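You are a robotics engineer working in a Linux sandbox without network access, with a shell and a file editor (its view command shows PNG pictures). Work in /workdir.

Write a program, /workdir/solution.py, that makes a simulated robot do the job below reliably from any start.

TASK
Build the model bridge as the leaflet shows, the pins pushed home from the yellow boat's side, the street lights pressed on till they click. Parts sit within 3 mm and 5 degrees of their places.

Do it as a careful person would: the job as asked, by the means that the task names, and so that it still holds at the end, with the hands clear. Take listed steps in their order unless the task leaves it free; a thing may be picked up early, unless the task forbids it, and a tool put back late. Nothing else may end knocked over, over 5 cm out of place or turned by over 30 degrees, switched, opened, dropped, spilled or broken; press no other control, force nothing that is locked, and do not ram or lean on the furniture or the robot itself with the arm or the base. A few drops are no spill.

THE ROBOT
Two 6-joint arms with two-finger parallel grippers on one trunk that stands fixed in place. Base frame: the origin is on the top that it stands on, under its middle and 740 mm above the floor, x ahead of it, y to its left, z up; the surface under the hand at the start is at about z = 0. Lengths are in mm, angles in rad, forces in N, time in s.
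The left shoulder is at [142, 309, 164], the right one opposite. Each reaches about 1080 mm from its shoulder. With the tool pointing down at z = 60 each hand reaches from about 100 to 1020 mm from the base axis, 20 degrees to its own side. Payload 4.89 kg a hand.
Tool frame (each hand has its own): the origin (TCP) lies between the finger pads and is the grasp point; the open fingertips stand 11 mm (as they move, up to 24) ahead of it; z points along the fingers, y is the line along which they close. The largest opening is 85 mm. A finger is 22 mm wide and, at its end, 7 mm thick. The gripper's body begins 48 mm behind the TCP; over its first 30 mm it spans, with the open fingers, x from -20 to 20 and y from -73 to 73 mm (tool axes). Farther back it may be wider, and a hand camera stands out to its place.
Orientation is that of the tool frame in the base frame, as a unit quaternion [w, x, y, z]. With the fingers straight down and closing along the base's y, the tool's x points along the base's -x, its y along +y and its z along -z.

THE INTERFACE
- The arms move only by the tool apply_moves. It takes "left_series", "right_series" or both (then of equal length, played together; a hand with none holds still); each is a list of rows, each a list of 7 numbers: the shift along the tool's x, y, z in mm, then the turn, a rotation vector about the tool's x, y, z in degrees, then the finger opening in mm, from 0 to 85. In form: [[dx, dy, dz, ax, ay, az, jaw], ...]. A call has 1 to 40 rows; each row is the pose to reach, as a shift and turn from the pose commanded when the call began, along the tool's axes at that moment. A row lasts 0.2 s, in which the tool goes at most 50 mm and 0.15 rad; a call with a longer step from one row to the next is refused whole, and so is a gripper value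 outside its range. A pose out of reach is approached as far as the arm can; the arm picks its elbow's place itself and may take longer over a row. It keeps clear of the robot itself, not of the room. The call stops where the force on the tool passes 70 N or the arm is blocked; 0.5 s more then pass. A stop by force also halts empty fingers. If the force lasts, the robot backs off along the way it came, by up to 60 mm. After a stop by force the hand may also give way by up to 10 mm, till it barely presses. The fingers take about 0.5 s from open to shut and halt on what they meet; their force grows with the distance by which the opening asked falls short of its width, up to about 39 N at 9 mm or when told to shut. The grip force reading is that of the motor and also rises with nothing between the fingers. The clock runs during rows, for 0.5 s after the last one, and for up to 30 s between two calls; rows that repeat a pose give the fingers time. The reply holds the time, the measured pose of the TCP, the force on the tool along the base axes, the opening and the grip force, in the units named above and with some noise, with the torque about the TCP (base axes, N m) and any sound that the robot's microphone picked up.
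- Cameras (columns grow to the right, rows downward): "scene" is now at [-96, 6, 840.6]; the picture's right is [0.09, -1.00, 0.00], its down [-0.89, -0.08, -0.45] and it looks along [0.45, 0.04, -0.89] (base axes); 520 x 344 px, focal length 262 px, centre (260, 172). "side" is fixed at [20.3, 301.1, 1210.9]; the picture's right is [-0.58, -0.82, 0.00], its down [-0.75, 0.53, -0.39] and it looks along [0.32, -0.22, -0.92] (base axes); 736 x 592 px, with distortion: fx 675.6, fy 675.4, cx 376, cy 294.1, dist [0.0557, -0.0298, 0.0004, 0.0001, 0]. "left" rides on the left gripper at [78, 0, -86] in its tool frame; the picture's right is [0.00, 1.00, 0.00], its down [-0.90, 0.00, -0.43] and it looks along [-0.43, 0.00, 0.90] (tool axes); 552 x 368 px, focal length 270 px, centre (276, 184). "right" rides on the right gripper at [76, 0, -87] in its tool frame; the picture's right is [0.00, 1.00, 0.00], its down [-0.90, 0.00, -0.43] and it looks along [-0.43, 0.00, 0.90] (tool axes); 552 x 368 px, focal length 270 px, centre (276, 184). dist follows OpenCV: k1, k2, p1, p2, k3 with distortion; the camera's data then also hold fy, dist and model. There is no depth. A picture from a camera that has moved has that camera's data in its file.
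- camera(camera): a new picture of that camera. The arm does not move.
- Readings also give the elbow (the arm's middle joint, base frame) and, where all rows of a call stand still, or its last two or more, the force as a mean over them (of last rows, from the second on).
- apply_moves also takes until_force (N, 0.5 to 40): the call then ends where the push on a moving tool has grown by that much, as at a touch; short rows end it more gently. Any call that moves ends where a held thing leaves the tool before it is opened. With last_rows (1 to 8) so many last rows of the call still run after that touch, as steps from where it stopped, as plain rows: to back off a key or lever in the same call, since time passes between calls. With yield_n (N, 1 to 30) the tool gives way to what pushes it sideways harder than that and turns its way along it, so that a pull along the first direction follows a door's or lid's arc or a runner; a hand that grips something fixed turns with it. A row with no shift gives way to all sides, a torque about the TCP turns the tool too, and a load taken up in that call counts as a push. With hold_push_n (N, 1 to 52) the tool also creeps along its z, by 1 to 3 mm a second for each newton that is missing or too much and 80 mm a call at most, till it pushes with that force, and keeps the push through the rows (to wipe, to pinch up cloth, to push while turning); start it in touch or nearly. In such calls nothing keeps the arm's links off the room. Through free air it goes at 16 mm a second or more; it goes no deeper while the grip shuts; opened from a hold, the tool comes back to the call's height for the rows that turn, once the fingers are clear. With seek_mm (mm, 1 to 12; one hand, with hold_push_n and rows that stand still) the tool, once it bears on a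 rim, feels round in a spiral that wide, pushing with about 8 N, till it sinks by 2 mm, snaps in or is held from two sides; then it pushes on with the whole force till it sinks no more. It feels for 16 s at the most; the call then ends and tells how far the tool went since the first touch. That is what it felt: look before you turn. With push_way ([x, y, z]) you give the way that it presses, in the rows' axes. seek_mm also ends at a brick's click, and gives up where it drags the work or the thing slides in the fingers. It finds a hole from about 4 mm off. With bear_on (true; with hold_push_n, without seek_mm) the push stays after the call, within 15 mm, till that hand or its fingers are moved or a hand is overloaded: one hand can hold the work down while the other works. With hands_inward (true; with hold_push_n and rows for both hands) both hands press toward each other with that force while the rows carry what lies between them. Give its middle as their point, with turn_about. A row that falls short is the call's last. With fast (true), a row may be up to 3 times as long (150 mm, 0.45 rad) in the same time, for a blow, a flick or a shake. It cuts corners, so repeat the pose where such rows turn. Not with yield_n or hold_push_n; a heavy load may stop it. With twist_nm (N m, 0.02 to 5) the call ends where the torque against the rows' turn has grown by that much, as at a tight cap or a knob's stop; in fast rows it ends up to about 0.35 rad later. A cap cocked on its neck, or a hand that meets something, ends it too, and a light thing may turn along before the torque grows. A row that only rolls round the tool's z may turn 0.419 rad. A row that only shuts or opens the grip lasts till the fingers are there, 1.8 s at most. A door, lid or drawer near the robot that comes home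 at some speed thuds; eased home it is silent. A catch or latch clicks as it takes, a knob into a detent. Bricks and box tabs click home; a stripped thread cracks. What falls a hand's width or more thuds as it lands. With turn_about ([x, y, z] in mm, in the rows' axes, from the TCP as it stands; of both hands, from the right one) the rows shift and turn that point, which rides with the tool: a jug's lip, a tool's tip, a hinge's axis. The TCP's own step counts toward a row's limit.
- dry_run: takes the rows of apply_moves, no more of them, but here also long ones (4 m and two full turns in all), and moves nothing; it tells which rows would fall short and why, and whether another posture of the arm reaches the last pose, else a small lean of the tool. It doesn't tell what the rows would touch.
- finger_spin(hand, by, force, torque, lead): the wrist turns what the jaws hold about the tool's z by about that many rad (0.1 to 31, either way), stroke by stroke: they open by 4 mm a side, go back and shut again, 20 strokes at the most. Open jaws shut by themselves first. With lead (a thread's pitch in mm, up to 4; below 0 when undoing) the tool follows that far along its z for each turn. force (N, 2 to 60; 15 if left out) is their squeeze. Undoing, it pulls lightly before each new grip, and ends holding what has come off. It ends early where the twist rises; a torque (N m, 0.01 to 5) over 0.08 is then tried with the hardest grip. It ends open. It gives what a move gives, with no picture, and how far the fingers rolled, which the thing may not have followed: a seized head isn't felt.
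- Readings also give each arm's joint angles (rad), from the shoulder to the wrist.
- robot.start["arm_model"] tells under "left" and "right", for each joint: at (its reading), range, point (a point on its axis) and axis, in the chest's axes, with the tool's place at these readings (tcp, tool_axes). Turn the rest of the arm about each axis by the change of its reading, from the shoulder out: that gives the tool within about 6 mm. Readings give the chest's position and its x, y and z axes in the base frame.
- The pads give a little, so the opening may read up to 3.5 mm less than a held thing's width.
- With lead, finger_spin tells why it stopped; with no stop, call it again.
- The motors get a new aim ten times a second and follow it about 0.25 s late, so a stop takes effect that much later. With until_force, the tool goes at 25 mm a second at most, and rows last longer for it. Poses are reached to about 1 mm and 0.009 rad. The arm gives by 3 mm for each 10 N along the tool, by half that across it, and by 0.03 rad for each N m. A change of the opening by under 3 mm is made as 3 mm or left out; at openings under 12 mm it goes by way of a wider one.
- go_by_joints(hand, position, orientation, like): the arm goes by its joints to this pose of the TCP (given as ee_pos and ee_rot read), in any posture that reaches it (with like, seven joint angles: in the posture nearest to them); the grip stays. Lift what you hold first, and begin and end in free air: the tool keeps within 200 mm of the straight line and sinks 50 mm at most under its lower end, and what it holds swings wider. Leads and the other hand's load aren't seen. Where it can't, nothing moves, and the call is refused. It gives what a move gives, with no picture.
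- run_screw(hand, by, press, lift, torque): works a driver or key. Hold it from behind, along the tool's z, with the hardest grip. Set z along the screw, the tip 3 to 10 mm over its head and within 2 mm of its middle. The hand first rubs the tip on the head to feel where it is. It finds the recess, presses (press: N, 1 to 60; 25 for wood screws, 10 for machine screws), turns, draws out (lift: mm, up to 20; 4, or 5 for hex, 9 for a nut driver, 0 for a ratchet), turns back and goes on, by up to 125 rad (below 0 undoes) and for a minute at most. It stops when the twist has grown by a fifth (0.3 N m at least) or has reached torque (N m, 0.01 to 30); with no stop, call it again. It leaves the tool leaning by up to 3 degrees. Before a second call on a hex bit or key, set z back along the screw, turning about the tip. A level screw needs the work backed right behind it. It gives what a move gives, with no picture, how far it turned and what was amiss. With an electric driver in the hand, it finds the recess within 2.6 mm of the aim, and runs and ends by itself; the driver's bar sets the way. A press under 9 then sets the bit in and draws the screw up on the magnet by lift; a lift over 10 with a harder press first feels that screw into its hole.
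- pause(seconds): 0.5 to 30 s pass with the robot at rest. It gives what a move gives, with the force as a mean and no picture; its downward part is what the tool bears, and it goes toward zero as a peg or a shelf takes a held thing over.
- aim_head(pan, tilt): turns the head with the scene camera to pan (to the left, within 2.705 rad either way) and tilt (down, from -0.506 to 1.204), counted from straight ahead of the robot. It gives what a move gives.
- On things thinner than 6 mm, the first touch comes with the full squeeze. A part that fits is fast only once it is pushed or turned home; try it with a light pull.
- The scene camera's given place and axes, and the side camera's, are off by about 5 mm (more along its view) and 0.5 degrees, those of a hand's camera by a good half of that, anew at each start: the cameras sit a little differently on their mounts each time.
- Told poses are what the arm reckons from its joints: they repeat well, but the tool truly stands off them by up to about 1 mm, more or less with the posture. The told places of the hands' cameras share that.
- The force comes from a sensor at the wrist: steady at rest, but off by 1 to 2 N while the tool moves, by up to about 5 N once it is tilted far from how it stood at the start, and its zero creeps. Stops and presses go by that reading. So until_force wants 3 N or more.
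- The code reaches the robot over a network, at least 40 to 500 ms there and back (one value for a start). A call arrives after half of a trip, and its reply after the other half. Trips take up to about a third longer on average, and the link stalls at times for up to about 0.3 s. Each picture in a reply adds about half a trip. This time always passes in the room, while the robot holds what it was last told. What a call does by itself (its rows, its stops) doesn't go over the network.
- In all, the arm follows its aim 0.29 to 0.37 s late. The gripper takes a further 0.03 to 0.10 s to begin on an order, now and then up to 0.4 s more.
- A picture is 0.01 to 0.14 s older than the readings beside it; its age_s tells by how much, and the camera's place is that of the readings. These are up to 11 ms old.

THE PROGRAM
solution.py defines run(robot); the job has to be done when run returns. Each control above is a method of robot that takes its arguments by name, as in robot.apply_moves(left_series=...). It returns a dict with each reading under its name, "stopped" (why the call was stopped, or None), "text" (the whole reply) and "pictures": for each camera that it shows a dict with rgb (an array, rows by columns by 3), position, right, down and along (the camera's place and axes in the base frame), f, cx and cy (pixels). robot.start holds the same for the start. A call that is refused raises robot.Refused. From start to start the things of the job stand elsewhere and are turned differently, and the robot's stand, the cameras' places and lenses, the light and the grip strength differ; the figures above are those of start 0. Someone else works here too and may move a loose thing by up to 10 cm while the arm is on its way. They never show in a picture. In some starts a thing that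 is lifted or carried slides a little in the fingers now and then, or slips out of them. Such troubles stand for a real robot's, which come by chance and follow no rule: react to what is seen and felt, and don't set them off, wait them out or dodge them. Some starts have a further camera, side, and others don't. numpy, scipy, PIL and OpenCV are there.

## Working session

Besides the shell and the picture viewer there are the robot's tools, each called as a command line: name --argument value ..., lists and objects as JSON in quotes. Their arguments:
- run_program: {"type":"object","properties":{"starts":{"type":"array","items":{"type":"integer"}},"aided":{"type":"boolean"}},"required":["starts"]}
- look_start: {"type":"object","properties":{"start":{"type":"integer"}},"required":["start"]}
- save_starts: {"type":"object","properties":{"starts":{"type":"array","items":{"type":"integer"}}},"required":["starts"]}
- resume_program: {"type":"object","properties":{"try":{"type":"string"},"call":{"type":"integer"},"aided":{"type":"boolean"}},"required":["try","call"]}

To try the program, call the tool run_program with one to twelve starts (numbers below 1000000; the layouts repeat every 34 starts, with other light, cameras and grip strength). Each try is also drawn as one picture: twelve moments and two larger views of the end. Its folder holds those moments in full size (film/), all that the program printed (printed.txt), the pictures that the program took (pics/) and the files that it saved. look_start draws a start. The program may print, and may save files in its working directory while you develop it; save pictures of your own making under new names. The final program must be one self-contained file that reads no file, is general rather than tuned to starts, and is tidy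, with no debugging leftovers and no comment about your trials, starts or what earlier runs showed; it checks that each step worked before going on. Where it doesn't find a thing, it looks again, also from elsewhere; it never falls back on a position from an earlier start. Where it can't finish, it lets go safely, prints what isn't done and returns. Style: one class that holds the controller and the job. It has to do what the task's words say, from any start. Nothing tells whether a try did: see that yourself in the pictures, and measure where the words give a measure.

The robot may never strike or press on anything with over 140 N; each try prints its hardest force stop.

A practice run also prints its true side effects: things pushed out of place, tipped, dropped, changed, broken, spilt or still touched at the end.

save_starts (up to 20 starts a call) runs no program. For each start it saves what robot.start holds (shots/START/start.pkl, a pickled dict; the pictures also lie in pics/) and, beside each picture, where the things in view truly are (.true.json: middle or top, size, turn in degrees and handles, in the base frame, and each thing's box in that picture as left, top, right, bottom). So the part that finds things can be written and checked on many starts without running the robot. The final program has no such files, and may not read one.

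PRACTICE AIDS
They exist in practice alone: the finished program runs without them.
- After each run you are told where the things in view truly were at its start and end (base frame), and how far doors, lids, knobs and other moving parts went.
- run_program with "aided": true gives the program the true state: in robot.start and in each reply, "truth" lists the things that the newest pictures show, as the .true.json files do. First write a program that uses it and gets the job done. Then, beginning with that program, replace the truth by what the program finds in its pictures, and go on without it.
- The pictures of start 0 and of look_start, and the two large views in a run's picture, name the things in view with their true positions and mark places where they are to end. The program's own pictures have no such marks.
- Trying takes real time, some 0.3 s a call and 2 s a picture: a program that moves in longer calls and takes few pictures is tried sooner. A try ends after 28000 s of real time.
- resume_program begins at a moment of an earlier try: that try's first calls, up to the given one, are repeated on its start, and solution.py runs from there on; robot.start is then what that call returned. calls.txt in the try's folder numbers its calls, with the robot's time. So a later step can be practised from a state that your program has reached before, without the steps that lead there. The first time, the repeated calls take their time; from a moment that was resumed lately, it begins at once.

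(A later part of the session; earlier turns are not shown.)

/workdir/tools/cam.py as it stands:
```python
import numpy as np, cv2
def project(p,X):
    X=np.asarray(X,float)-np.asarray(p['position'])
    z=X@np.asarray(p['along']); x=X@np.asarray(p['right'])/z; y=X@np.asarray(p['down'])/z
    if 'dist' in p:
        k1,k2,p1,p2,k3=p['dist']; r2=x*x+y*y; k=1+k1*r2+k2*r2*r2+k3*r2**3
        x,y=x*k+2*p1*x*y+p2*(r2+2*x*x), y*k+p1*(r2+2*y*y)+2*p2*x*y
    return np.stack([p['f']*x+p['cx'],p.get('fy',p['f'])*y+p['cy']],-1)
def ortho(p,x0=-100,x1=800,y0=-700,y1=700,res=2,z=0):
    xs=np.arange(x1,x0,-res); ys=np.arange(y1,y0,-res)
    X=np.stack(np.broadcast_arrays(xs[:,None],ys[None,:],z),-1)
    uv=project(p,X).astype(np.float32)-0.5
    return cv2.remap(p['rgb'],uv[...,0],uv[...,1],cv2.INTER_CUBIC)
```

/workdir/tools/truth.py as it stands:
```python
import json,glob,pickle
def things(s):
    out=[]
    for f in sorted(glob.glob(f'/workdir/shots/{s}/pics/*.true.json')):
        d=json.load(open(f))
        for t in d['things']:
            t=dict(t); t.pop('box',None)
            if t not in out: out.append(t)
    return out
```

View /workdir/v/a.png

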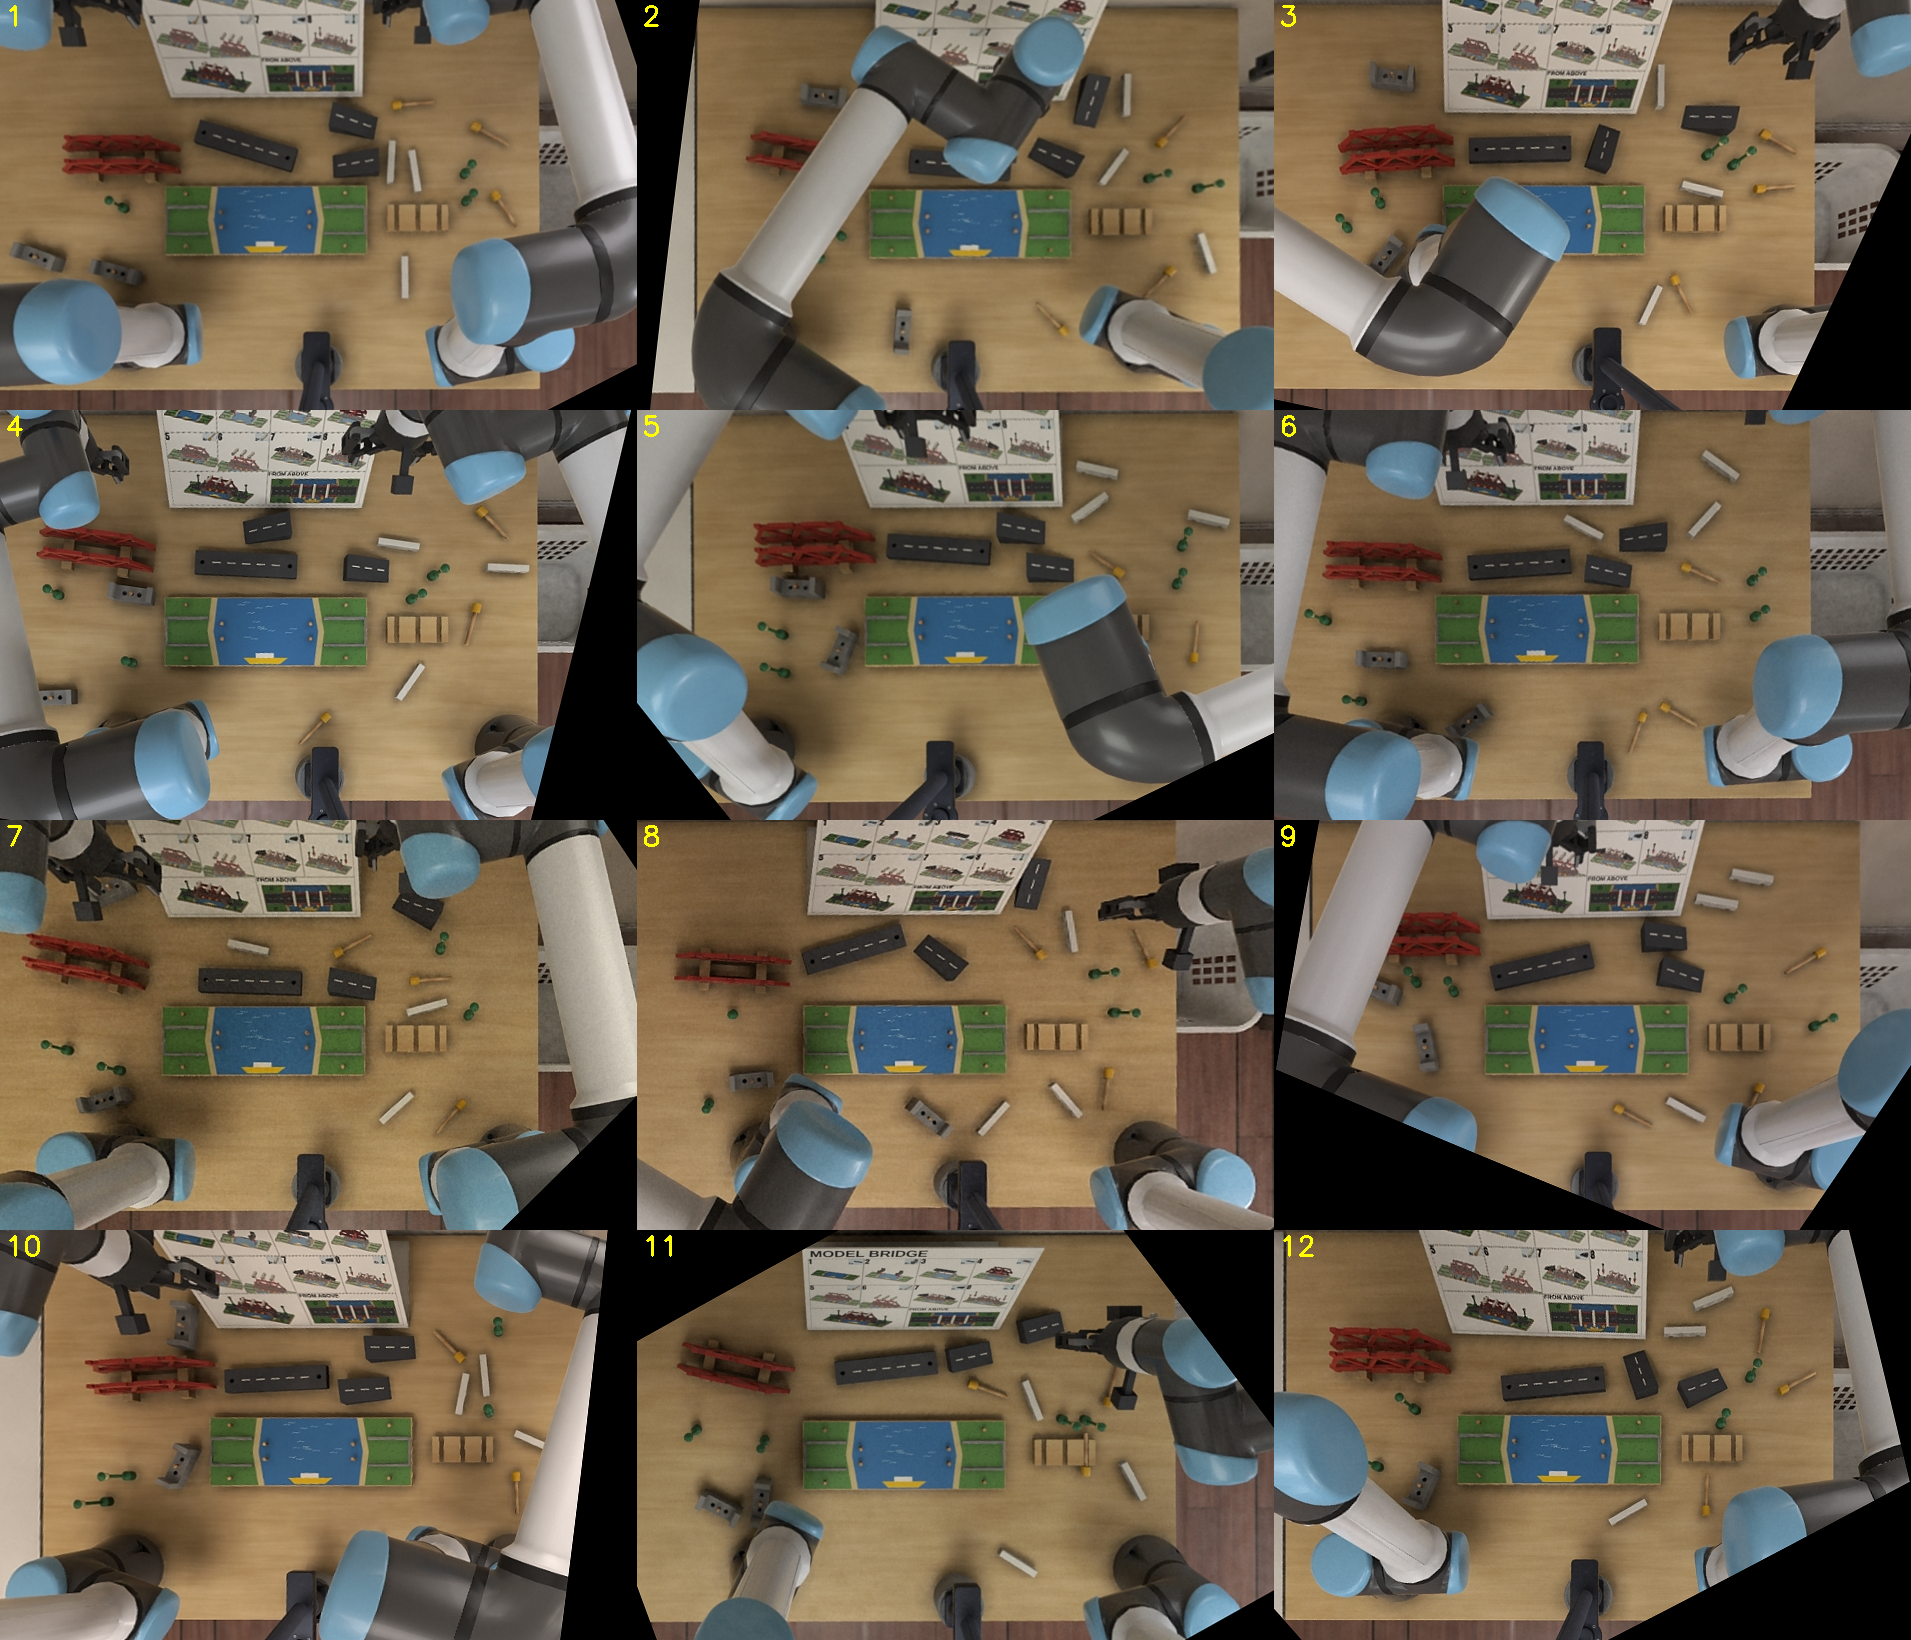

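```bash
cd /workdir && python3 - <<'E'
import sys; sys.path.insert(0,'tools')
from cam import *; import pickle
for nm,r in (('a',range(13,25)),('b',range(25,37))):
    ims=[]
    for s in r:
        d=pickle.load(open(f'shots/{s}/start.pkl','rb'))
        o=ortho(d['pictures']['side'],res=2.2).copy()
        cv2.putText(o,str(s),(5,25),0,0.9,(255,255,0),2)
        ims.append(o)
    cv2.imwrite(f'v/{nm}.png',np.vstack([np.hstack(ims[i:i+3]) for i in range(0,12,3)])[...,::-1])
from truth import *
import collections
D=collections.defaultdict(list)
for s in range(40):
    for t in things(s): D[t['name']].append(t['centre']+[t['yaw'],t['tilt']]+t['foot_top_z'])
np.set_printoptions(suppress=True,linewidth=200)
for k,v in D.items():
    v=np.array(v); print(k,v.min(0),v.max(0))
print([(s,t) for s in range(40) for t in things(s) if 'pin' in t['name'] and t['centre'][2]>8])
for s in (0,34,1,35): print(s,[(t['centre'],t['yaw']) for t in things(s)[:5]])
P=[]
for s in range(40):
    d=pickle.load(open(f'shots/{s}/start.pkl','rb')); P.append(d['left_ee_pos']+d['left_ee_rot']+d['right_ee_pos']+d['right_ee_rot']+d['chest position']+d['head pan, tilt']+list(d['pictures']['scene']['position']))
P=np.array(P); print(P.min(0)); print(P.max(0))
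E
```

```text
grey pier [  60.   67.   24. -174.    0.    0.   48.] [677. 627.  24. 178.   0.   0.  48.]
black road deck [ 167.  -76.    9. -113.    0.    0.   18.] [548. 224.   9. 116.   0.   0.  18.]
red truss [ 411.  188.   52. -103.    0.    8.   96.] [550. 506.  52. -73.   0.   8.  96.]
yellow-headed pin [  79. -612.    7. -175.    0.   -5.   19.] [647. 108.  13. 176.   4.   4.  22.]
white cross brace [  79. -614.    9. -179.    0.    0.   18.] [669. 148.   9. 174.   0.   0.  18.]
black ramp [ 180. -481.   22. -166.    0.    0.   44.] [649. 130.  22. 180.   0.   0.  44.]
green street light [ 153. -576.   44.   50.    0.    0.   88.] [466. 581.  44. 127.   0.   0.  88.]
[(11, {'name': 'yellow-headed pin', 'centre': [316.0, -280.0, 13.0], 'size': [18.0, 93.0, 18.0], 'yaw': -90.0, 'tilt': 0, 'foot_top_z': [4.0, 22.0]}), (14, {'name': 'yellow-headed pin', 'centre': [314.0, -343.0, 13.0], 'size': [18.0, 93.0, 18.0], 'yaw': -84.0, 'tilt': 0, 'foot_top_z': [4.0, 22.0]}), (17, {'name': 'yellow-headed pin', 'centre': [273.0, -360.0, 13.0], 'size': [18.0, 93.0, 18.0], 'yaw': -87.0, 'tilt': 0, 'foot_top_z': [4.0, 22.0]}), (18, {'name': 'yellow-headed pin', 'centre': [304.0, -223.0, 13.0], 'size': [18.0, 93.0, 18.0], 'yaw': -59.0, 'tilt': 0, 'foot_top_z': [4.0, 22.0]}), (24, {'name': 'yellow-headed pin', 'centre': [354.0, -154.0, 13.0], 'size': [18.0, 93.0, 18.0], 'yaw': -98.0, 'tilt': 0, 'foot_top_z': [4.0, 22.0]}), (25, {'name': 'yellow-headed pin', 'centre': [321.0, -178.0, 13.0], 'size': [18.0, 93.0, 18.0], 'yaw': -98.0, 'tilt': 0, 'foot_top_z': [4.0, 22.0]}), (29, {'name': 'yellow-headed pin', 'centre': [326.0, -301.0, 13.0], 'size': [18.0, 93.0, 18.0], 'yaw': -80.0, 'tilt': 0, 'foot_top_z': [4.0, 22.0]})]
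0 [([172.0, 295.0, 24.0], -173.0), ([357.0, 526.0, 24.0], -116.0), ([453.0, 53.0, 9.0], -94.0), ([495.0, 338.0, 52.0], -92.0), ([447.0, 340.0, 52.0], -92.0)]
34 [([172.0, 295.0, 24.0], -173.0), ([357.0, 526.0, 24.0], -116.0), ([453.0, 53.0, 9.0], -94.0), ([495.0, 338.0, 52.0], -92.0), ([447.0, 340.0, 52.0], -92.0)]
1 [([234.0, 607.0, 24.0], -20.0), ([202.0, 438.0, 24.0], 165.0), ([478.0, 159.0, 9.0], -107.0), ([470.0, 426.0, 52.0], -90.0), ([422.0, 426.0, 52.0], -90.0)]
35 [([234.0, 607.0, 24.0], -20.0), ([478.0, 159.0, 9.0], -107.0), ([470.0, 426.0, 52.0], -90.0), ([422.0, 426.0, 52.0], -90.0), ([572.0, -206.0, 7.0], -174.0)]
[ 375.2    -53.8    239.7     -0.001   -0.001    1.      -0.001  125.7   -787.2    248.3     -0.001   -0.001    1.      -0.001   -0.4     -0.2    163.7     -0.323    0.873 -100.     -25.2    839.1  ]
[671.1   835.6   382.      0.001   0.002   1.      0.001 662.1   -55.7   346.4     0.001   0.001   1.      0.001   0.3     0.1   164.2     0.405   1.129 -84.7    27.    857.4  ]
```

View /workdir/v/a.png

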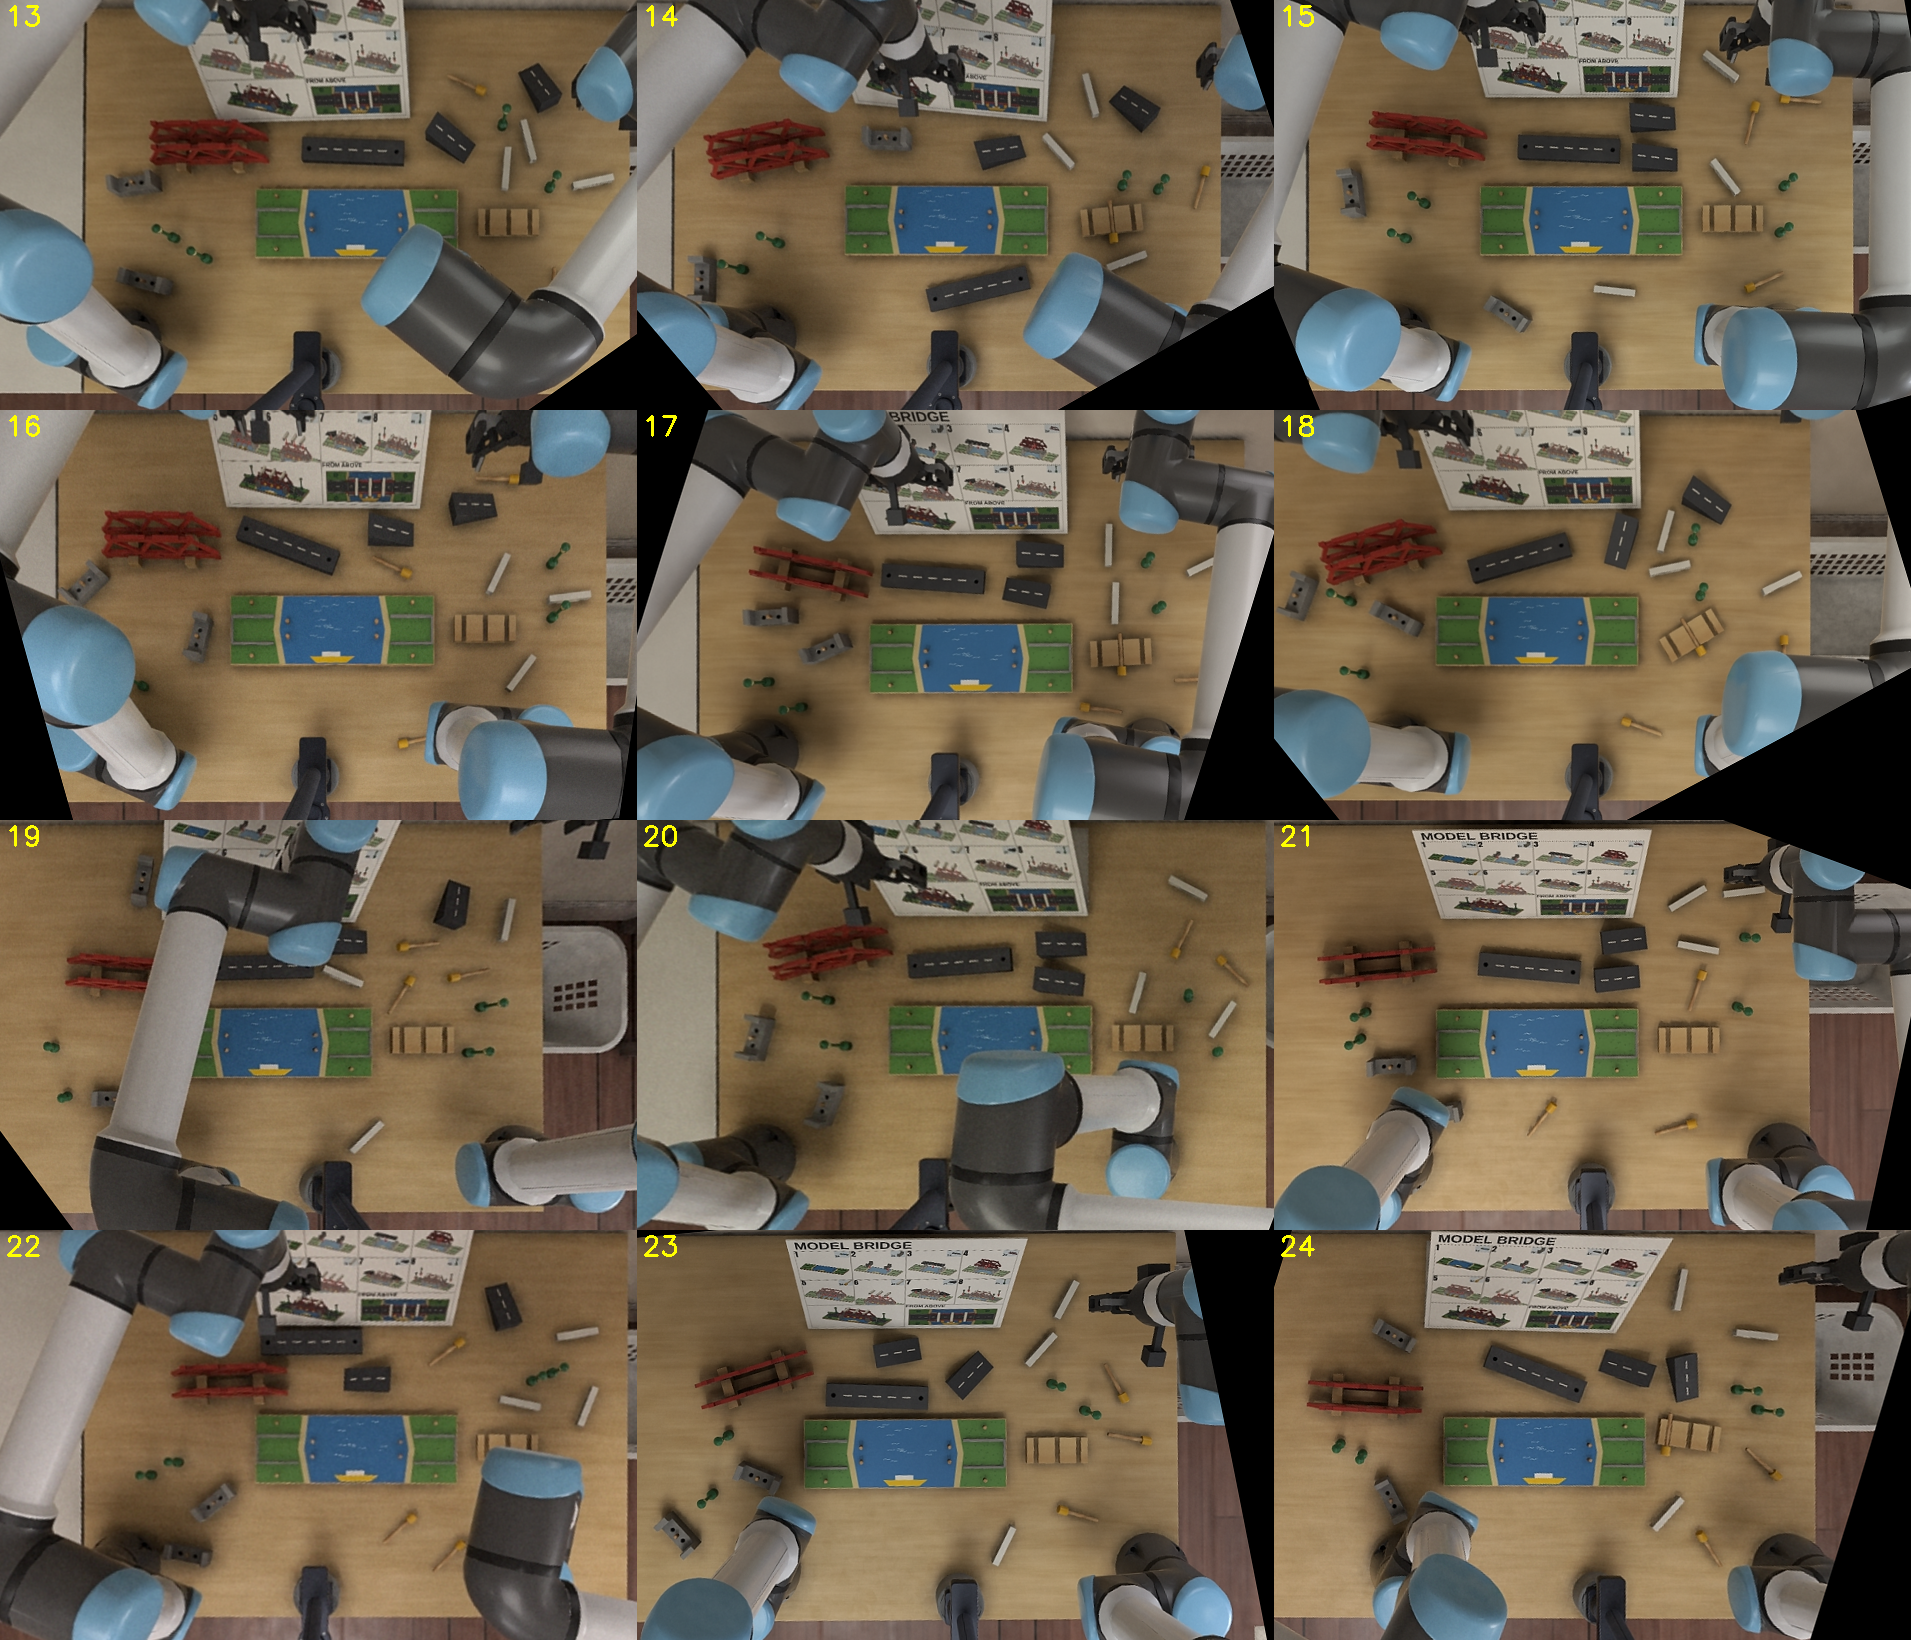

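View /workdir/v/b.png

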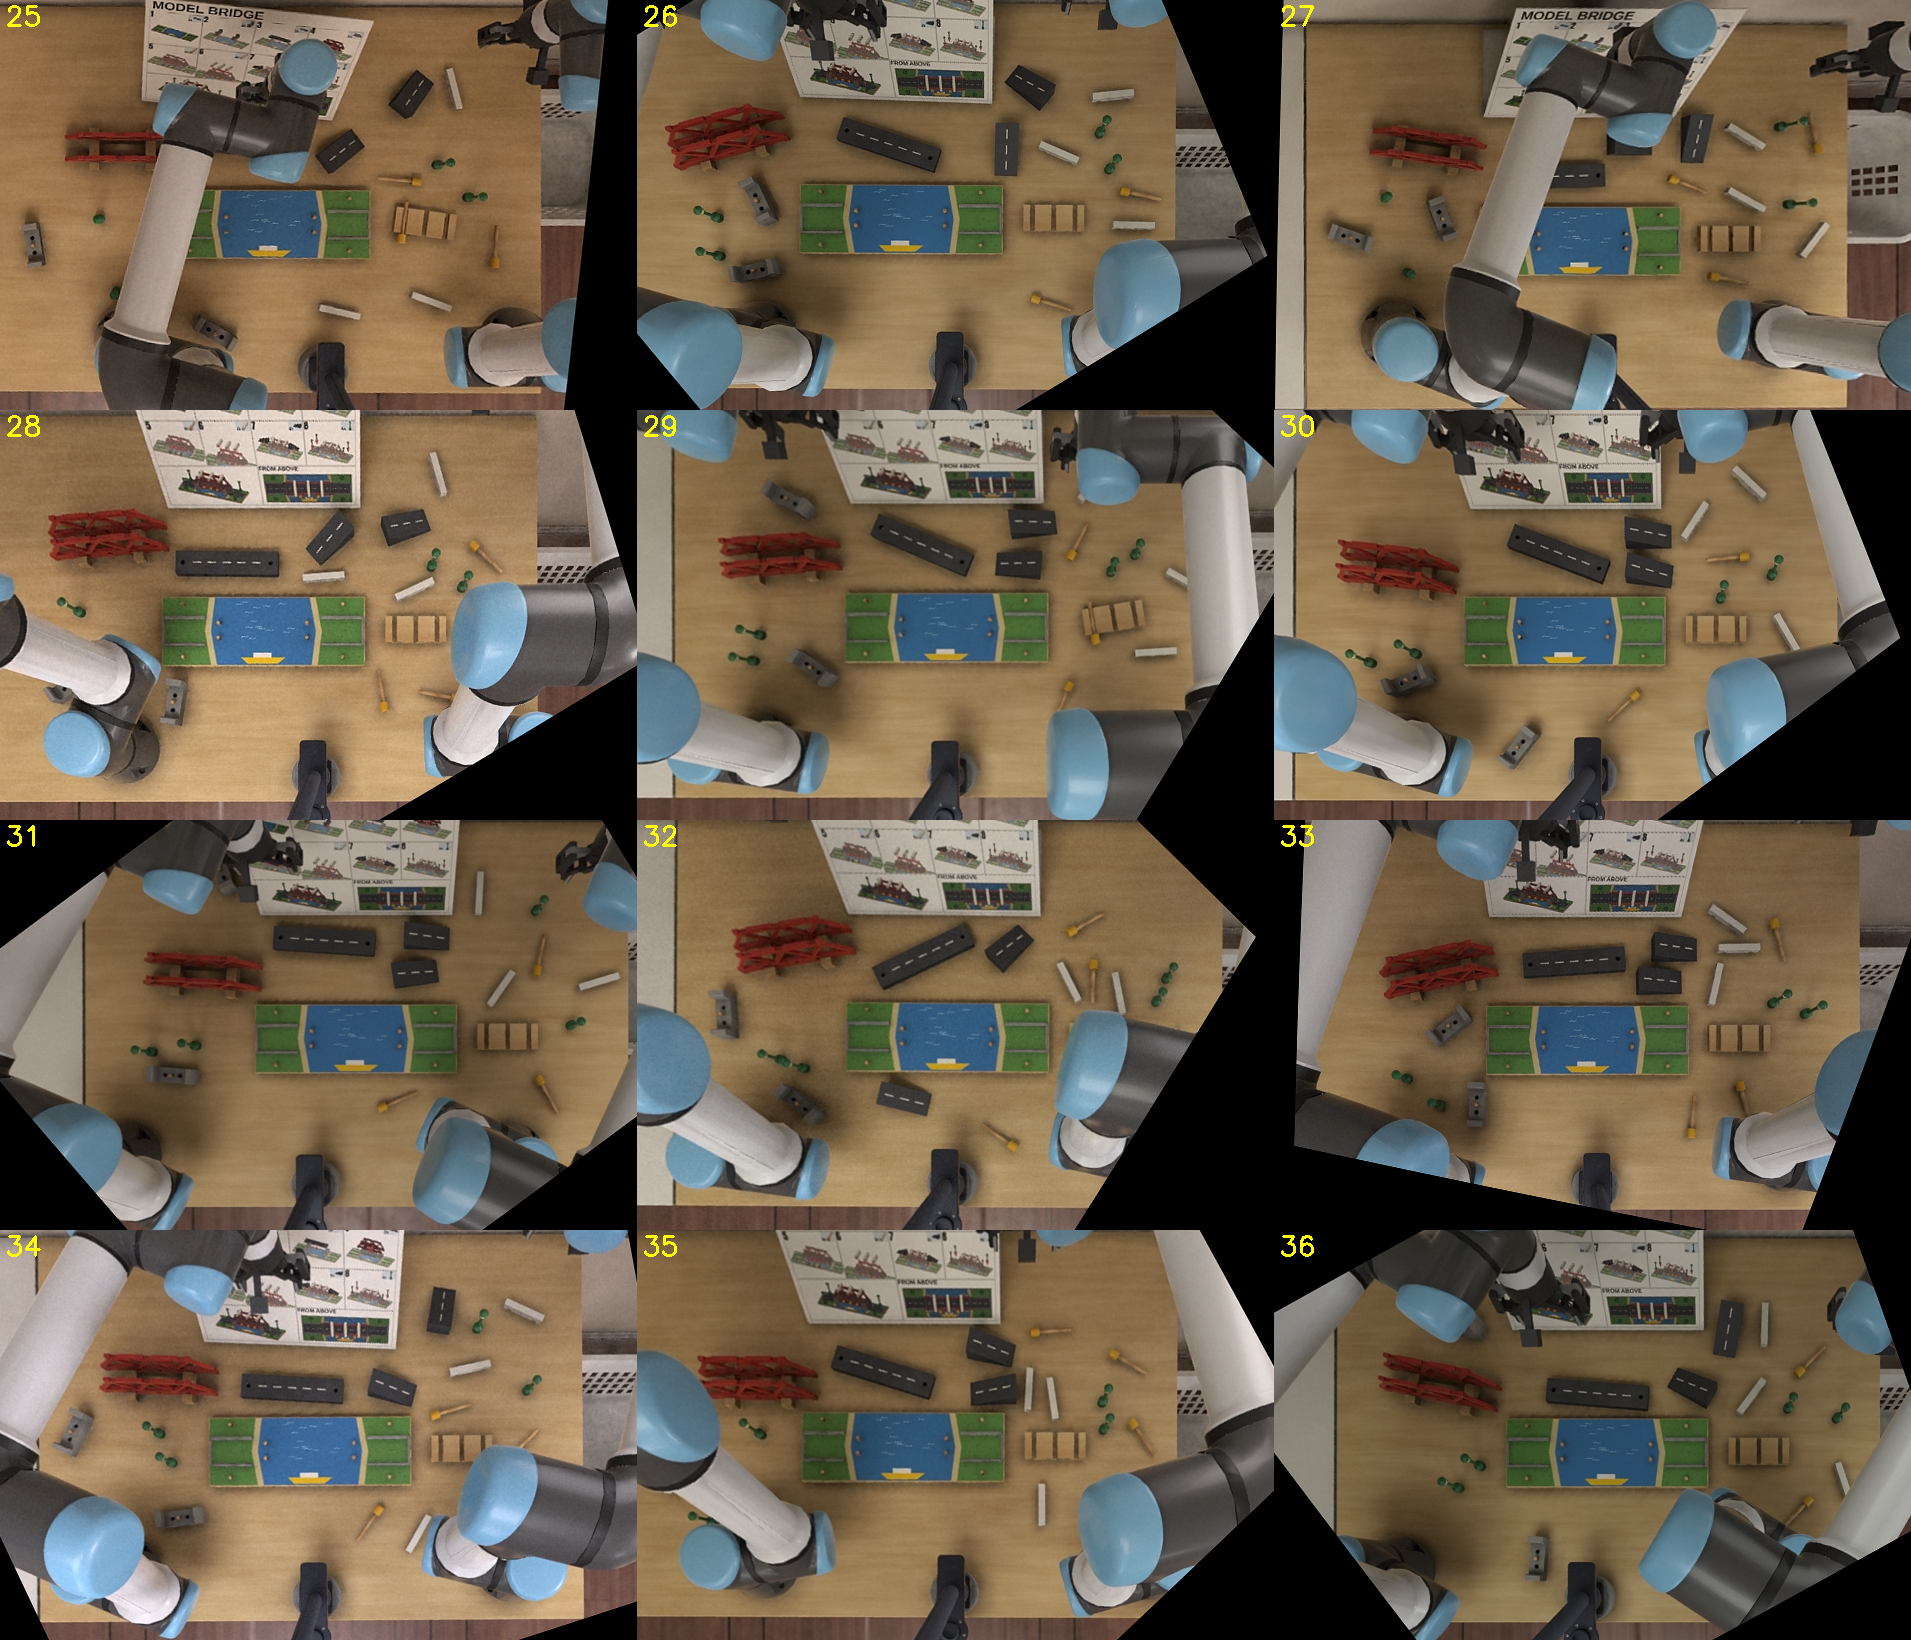

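```bash
cd /workdir && cat > tools/exbase.py <<'E'
import numpy as np, pickle, time, cv2
from scipy.spatial.transform import Rotation as Rot
def Rz(d): return Rot.from_euler('z',d,degrees=True).as_matrix()
def Ry(d): return Rot.from_euler('y',d,degrees=True).as_matrix()
def Rx(d): return Rot.from_euler('x',d,degrees=True).as_matrix()
DOWN=np.diag([-1.,1,-1])
def q2R(q): return Rot.from_quat([q[1],q[2],q[3],q[0]]).as_matrix()
class Ex:
    def __init__(s,robot):
        s.r=robot; s.last=robot.start; s.cmd={}; s.jaw={}; s.pics=[]
        for h in ('left','right'):
            s.sync(h); s.jaw[h]=min(85,s.last[h+'_finger_gap'])
    def pose(s,h): return np.array(s.last[h+'_ee_pos'],float),q2R(s.last[h+'_ee_rot'])
    def sync(s,h): s.cmd[h]=s.pose(h)
    def move(s,h,p=None,R=None,jaw=None,step=40,hold=0,**kw):
        p0,R0=s.cmd[h]
        p=p0 if p is None else np.array(p,float); R=R0 if R is None else R
        if jaw is not None: s.jaw[h]=jaw
        d=R0.T@(p-p0); rv=Rot.from_matrix(R0.T@R).as_rotvec()
        n=int(max(1,np.ceil(np.linalg.norm(d)/step),np.ceil(np.linalg.norm(rv)/0.14)))
        rows=[[*map(float,d*i/n),*map(float,np.degrees(rv)*i/n),float(s.jaw[h])] for i in range(1,n+1)]
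        rows+=[rows[-1]]*hold
        s.last=s.r.apply_moves(**{h+'_series':rows},**kw)
        s.cmd[h]=(p,R)
        if s.last['stopped'] or kw.get('hold_push_n'):
            print('stopped',s.last['stopped']); s.sync(h)
        return s.last
    def show(s,h,tag=''):
        L=s.last; p,R=s.pose(h)
        print(tag,'t',L['time_s'],'p',p,'err',np.round(p-s.cmd[h][0],2),np.round(Rot.from_matrix(R@s.cmd[h][1].T).as_rotvec(degrees=True),2),'F',L[h+'_wrist_force'],'T',L[h+'_ft_torque'],'gap',L[h+'_finger_gap'],L[h+'_grip_force'],{k:v for k,v in L.items() if 'sound' in k or 'heard' in k})
    def pic(s,h,tag=''):
        r=s.r.camera(camera=h); p=dict(r['pictures'][h]); p['tag']=tag
        if h in s.cmd: p['tcp']=s.pose(h); p['gap']=s.last[h+'_finger_gap']
        p['hand']=h; p['truth']=r.get('truth')
        s.pics.append(p); return r
    def lookat(s,h,X,dist,yaw,pitch,tag=''):
        """camera looks at X from dist; pitch = angle of view from vertical."""
        R=Rz(yaw)@Ry(-(pitch-25.5))@DOWN
        a=R@np.array([-0.4312,0,0.9022]); c=np.array(X)-a*dist
        p=c-R@np.array([77,0,-86.])
        return p,R
    def save(s): pickle.dump(s.pics,open('pics.pkl','wb'))
E
cat tools/exbase.py > solution.py; cat >> solution.py <<'E'
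def run(robot):
    e=Ex(robot)
    print([a for a in dir(robot) if not a.startswith('_')])
    print(robot.start.get('truth'))
    h='left'
    r=e.move(h,[350,100,300],DOWN); print(r['text']); print(list(r)); print(list(r['pictures']))
    r=e.pic(h); print(r['text']); print(list(r))
    for (X,d) in (([620,20,120],330),([650,120,170],200),([650,-80,170],200),([600,120,80],200),([600,-80,80],200)):
        p,R=e.lookat(h,X,d,0,50)
        e.move(h,p,R); e.show(h); e.pic(h)
    e.move(h,[350,100,300],DOWN)
    print(robot.dry_run(left_series=[[0,0,0,0,0,170,85],[0,0,0,0,0,260,85],[200,300,200,0,0,0,85]]))
    e.save()
E
```

```text
(no output)
```

run_program --starts '[0]' --aided true

```text
start 0: the program ran to its end; ended at 17 s after 14 calls; force stops 0; side effects: none; picture: runs/003_start0/film.png
truly, at the start (base frame, mm): grey pier middle [172.0, 295.0, 24.0], turned -173.0 degrees; grey pier middle [357.0, 526.0, 24.0], turned -116.0 degrees; black road deck middle [453.0, 53.0, 9.0], turned -94.0 degrees; red truss middle [495.0, 338.0, 52.0], turned -92.0 degrees; red truss middle [447.0, 340.0, 52.0], turned -92.0 degrees; yellow-headed pin middle [157.0, -111.0, 7.0], turned 54.0 degrees; yellow-headed pin middle [404.0, -292.0, 7.0], turned -163.0 degrees; yellow-headed pin middle [329.0, -449.0, 7.0], turned -136.0 degrees; white cross brace middle [135.0, -220.0, 9.0], turned -120.0 degrees; white cross brace middle [496.0, -334.0, 9.0], turned 12.0 degrees; white cross brace middle [619.0, -453.0, 9.0], turned 155.0 degrees; black ramp middle [450.0, -166.0, 22.0], turned -105.0 degrees; black ramp middle [625.0, -274.0, 22.0], turned -10.0 degrees; green street light middle [357.0, 345.0, 44.0], turned 75.0 degrees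; green street light middle [294.0, 319.0, 44.0], turned 50.0 degrees; green street light middle [448.0, -461.0, 44.0], turned 72.0 degrees
truly, at the end (base frame, mm): grey pier middle [172.0, 295.0, 24.0], turned -173.0 degrees; grey pier middle [357.0, 526.0, 24.0], turned -116.0 degrees; black road deck middle [453.0, 53.0, 9.0], turned -94.0 degrees; red truss middle [495.0, 338.0, 52.0], turned -92.0 degrees; red truss middle [447.0, 340.0, 52.0], turned -92.0 degrees; yellow-headed pin middle [157.0, -111.0, 7.0], turned 54.0 degrees; yellow-headed pin middle [404.0, -292.0, 7.0], turned -163.0 degrees; yellow-headed pin middle [329.0, -449.0, 7.0], turned -136.0 degrees; white cross brace middle [135.0, -220.0, 9.0], turned -120.0 degrees; white cross brace middle [496.0, -334.0, 9.0], turned 12.0 degrees; white cross brace middle [619.0, -453.0, 9.0], turned 155.0 degrees; black ramp middle [450.0, -166.0, 22.0], turned -105.0 degrees; black ramp middle [625.0, -274.0, 22.0], turned -10.0 degrees; green street light middle [357.0, 345.0, 44.0], turned 75.0 degrees; green street light middle [294.0, 319.0, 44.0], turned 50.0 degrees; green street light middle [448.0, -461.0, 44.0], turned 72.0 degrees
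clear posture reaches the last pose from here)', 'left hand would fall short': 'row 2, 3 (row 2: joint 6 at its end (1 is at the shoulder); short by 1.0 mm and 0.96 rad; no clear posture reaches the last pose from here)', 'truth': [{'name': 'grey pier', 'centre': [172.0, 295.0, 24.0], 'size': [32.0, 94.0, 48.0], 'yaw': -173.0, 'tilt': 0, 'foot_top_z': [0.0, 48.0]}, {'name': 'grey pier', 'centre': [357.0, 526.0, 24.0], 'size': [32.0, 94.0, 48.0], 'yaw': -116.0, 'tilt': 0, 'foot_top_z': [0.0, 48.0]}, {'name': 'black road deck', 'centre': [453.0, 53.0, 9.0], 'size': [222.0, 50.0, 18.0], 'yaw': -94.0, 'tilt': 0, 'foot_top_z': [0.0, 18.0]}, {'name': 'red truss', 'centre': [495.0, 338.0, 52.0], 'size': [248.0, 8.0, 88.0], 'yaw': -92.0, 'tilt': 0, 'foot_top_z': [8.0, 96.0]}, {'name': 'red truss', 'centre': [447.0, 340.0, 52.0], 'size': [248.0, 8.0, 88.0], 'yaw': -92.0, 'tilt': 0, 'foot_top_z': [8.0, 96.0]}, {'name': 'yellow-headed pin', 'centre': [157.0, -111.0, 7.0], 'size': [18.0, 93.0, 18.0], 'yaw': 54.0, 'tilt': 4, 'foot_top_z': [-5.0, 19.0]}, {'name': 'yellow-headed pin', 'centre': [404.0, -292.0, 7.0], 'size': [18.0, 93.0, 18.0], 'yaw': -163.0, 'tilt': 4, 'foot_top_z': [-5.0, 19.0]}, {'name': 'yellow-headed pin', 'centre': [329.0, -449.0, 7.0], 'size': [18.0, 93.0, 18.0], 'yaw': -136.0, 'tilt': 4, 'foot_top_z': [-5.0, 19.0]}, {'name': 'white cross brace', 'centre': [135.0, -220.0, 9.0], 'size': [14.0, 90.0, 18.0], 'yaw': -120.0, 'tilt': 0, 'foot_top_z': [0.0, 18.0]}, {'name': 'white cross brace', 'centre': [496.0, -334.0, 9.0], 'size': [14.0, 90.0, 18.0], 'yaw': 12.0, 'tilt': 0, 'foot_top_z': [0.0, 18.0]}, {'name': 'white cross brace', 'centre': [619.0, -453.0, 9.0], 'size': [14.0, 90.0, 18.0], 'yaw': 155.0, 'tilt': 0, 'foot_top_z': [0.0, 18.0]}, {'name': 'black ramp', 'centre':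 [450.0, -166.0, 22.0], 'size': [100.0, 50.0, 44.0], 'yaw': -105.0, 'tilt': 0, 'foot_top_z': [0.0, 44.0]}, {'name': 'black ramp', 'centre': [625.0, -274.0, 22.0], 'size': [100.0, 50.0, 44.0], 'yaw': -10.0, 'tilt': 0, 'foot_top_z': [0.0, 44.0]}, {'name': 'green street light', 'centre': [357.0, 345.0, 44.0], 'size': [21.0, 21.0, 88.0], 'yaw': 75.0, 'tilt': 0, 'foot_top_z': [0.0, 88.0]}, {'name': 'green street light', 'centre': [294.0, 319.0, 44.0], 'size': [21.0, 21.0, 88.0], 'yaw': 50.0, 'tilt': 0, 'foot_top_z': [0.0, 88.0]}, {'name': 'green street light', 'centre': [448.0, -461.0, 44.0], 'size': [21.0, 21.0, 88.0], 'yaw': 72.0, 'tilt': 0, 'foot_top_z': [0.0, 88.0]}], 'pictures': {}}
```

```bash
cd /workdir && ls runs/003_start0 runs/003_start0/*/; cut -c1-600 runs/003_start0/printed.txt; cut -c1-300 runs/003_start0/calls.txt
cat > tools/sheet.py <<'E'
import sys,pickle,cv2,numpy as np
def sheet(ims,out,cols=3,scale=1.0,tags=None):
    ims=[cv2.resize(np.ascontiguousarray(i),None,fx=scale,fy=scale,interpolation=cv2.INTER_CUBIC) for i in ims]
    H=max(i.shape[0] for i in ims); W=max(i.shape[1] for i in ims)
    ims=[np.pad(i,((0,H-i.shape[0]),(0,W-i.shape[1]),(0,0))) for i in ims]
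    for k,i in enumerate(ims): cv2.putText(i,str(tags[k] if tags else k),(4,16),0,0.55,(255,255,0),1,cv2.LINE_AA)
    while len(ims)%cols: ims.append(ims[0]*0)
    cv2.imwrite(out,np.vstack([np.hstack(ims[i:i+cols]) for i in range(0,len(ims),cols)])[...,::-1])
if __name__=='__main__':
    P=pickle.load(open(sys.argv[1]+'/pics.pkl','rb'))
    idx=eval(sys.argv[2]); idx=[i for i in idx if i<len(P)]
    sheet([P[i]['rgb'] for i in idx],sys.argv[5] if len(sys.argv)>5 else '/workdir/v/a.png',int(sys.argv[3]),float(sys.argv[4]),[f"{i} {P[i].get('tag','')}" for i in idx])
E
python3 tools/sheet.py runs/003_start0 "[5,4,3,2]" 2 1.8; python3 -c "
import cv2; cv2.imwrite('v/a.png',cv2.imread('v/a.png')[::-1,::-1])"
```

```text
runs/003_start0:
calls.txt
film
film.png
pics
pics.pkl
printed.txt
solution.py

runs/003_start0/film/:
00_0s.png
01_0s.png
02_5s.png
03_5s.png
04_5s.png
05_12s.png
06_12s.png
07_17s.png
08_17s.png
09_17s.png
10_17s.png
11_17s.png

runs/003_start0/pics/:
000_left.json
000_left.png
000_right.json
000_right.png
000_scene.json
000_scene.png
000_side.json
000_side.png
002_left.json
002_left.png
005_left.json
005_left.png
007_left.json
007_left.png
009_left.json
009_left.png
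012_left.json
012_left.png
014_left.json
014_left.png
['Refused', 'start']
[{'name': 'grey pier', 'centre': [172.0, 295.0, 24.0], 'size': [32.0, 94.0, 48.0], 'yaw': -173.0, 'tilt': 0, 'foot_top_z': [0.0, 48.0]}, {'name': 'grey pier', 'centre': [357.0, 526.0, 24.0], 'size': [32.0, 94.0, 48.0], 'yaw': -116.0, 'tilt': 0, 'foot_top_z': [0.0, 48.0]}, {'name': 'black road deck', 'centre': [453.0, 53.0, 9.0], 'size': [222.0, 50.0, 18.0], 'yaw': -94.0, 'tilt': 0, 'foot_top_z': [0.0, 18.0]}, {'name': 'red truss', 'centre': [495.0, 338.0, 52.0], 'size': [248.0, 8.0, 88.0], 'yaw': -92.0, 'tilt': 0, 'foot_top_z': [8.0, 96.0]}, {'name': 'red truss', 'centre': [447.0, 340.0, 52.0]
time_s: 3.2
left_ee_pos: [349.2, 100.0, 299.9]
left_ee_rot: [0.0, 0.0, 1.0, 0.002]
left_wrist_force: [-0.1, 0.4, -0.5]
left_ft_torque: [-0.07, 0.0, 0.0]
left_finger_gap: 85.2
left_grip_force: 0.1
left_joint angles: [0.522, -0.188, 0.0, 1.859, 1.67, 1.574, 0.524]
left_elbow: [-12.1, 454.0, 581.9]
right_ee_pos: [480.1, -401.5, 322.9]
right_ee_rot: [0.0, 0.0, 1.0, -0.001]
right_wrist_force: [0.1, 0.0, 0.1]
right_ft_torque: [0.0, 0.01, 0.0]
right_finger_gap: 85.2
right_grip_force: 0.0
right_joint angles: [-0.279, -0.222, 0.0, 1.827, 1.607, 1.573, -0.279]
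right_elbow: [-28.0, -387.8, 578.9]
left joints allow a turn about the tool's z of: [3.491, -2.443]
chest position: [0.1, 0.1, 164.1]
chest axes: [[1.0, -0.0001, 0.0], [0.0001, 1.0, 0.0], [0.0, 0.0, 1.0]]
head pan, tilt: [0.094, 1.107]
['stopped', 'text', 'time_s', 'left_ee_pos', 'left_ee_rot', 'left_wrist_force', 'left_ft_torque', 'left_finger_gap', 'left_grip_force', 'left_joint angles', 'left_elbow', 'right_ee_pos', 'right_ee_rot', 'right_wrist_force', 'right_ft_torque', 'right_finger_gap', 'right_grip_force', 'right_joint angles', 'right_elbow', "left joints allow a turn about the tool's z of", 'chest position', 'chest axes', 'head pan, tilt', 'truth', 'pictures']
[]
taken
['stopped', 'text', 'taken', 'truth', 'pictures']
 t 5.2 p [472.9  19.9 285.7] err [ 0.12 -0.1   0.12] [-0.02  0.49  0.11] F [-0.2, 0.4, -0.9] T [-0.09, -0.07, -0.02] gap 85.2 0.1 {}
 t 7.3 p [603.1 119.9 251.9] err [ 0.67 -0.1  -0.2 ] [-0.02  0.01  0.11] F [0.1, 0.5, -0.5] T [-0.07, -0.01, -0.01] gap 85.2 0.0 {}
 t 9.5 p [602.1 -80.  252.3] err [-0.33  0.    0.2 ] [0.2  0.01 0.16] F [-0.2, 0.2, -1.1] T [-0.04, -0.07, -0.01] gap 85.2 0.0 {}
 t 11.9 p [552.3 120.2 162.9] err [-0.13  0.2   0.8 ] [-0.14 -0.21  0.09] F [0.7, 0.4, -0.6] T [-0.07, 0.06, -0.02] gap 85.2 0.0 {}
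 t 14.1 p [551.9 -80.5 162.2] err [-0.53 -0.5   0.1 ] [0.29 0.01 0.3 ] F [0.8, 1.2, -0.7] T [-0.16, 0.09, -0.05] gap 85.2 0.1 {}
{'stopped': None, 'text': 'left hand would fall short: row 2, 3 (row 2: joint 6 at its end (1 is at the shoulder); short by 1.0 mm and 0.96 rad; no clear posture reaches the last pose from here)', 'left hand would fall short': 'row 2, 3 (row 2: joint 6 at its end (1 is at the shoulder); short by 1.0 mm and 0.96 rad; no clear posture reaches the last pose from here)', 'truth': [{'name': 'grey pier', 'centre': [172.0, 295.0, 24.0], 'size': [32.0, 94.0, 48.0], 'yaw': -173.0, 'tilt': 0, 'foot_top_z': [0.0, 48.0]}, {'name': 'grey pier', 'centre': [357.0, 526.0, 24.0], 'size': [32.0, 94.0, 48.0], 'y
1 3.2 s apply_moves
2 3.4 s camera
3 5.2 s apply_moves
4 5.4 s camera
5 7.3 s apply_moves
6 7.5 s camera
7 9.5 s apply_moves
8 9.7 s camera
9 11.9 s apply_moves
10 12.1 s camera
11 14.1 s apply_moves
12 14.3 s camera
13 16.8 s apply_moves
14 17.0 s dry_run
```

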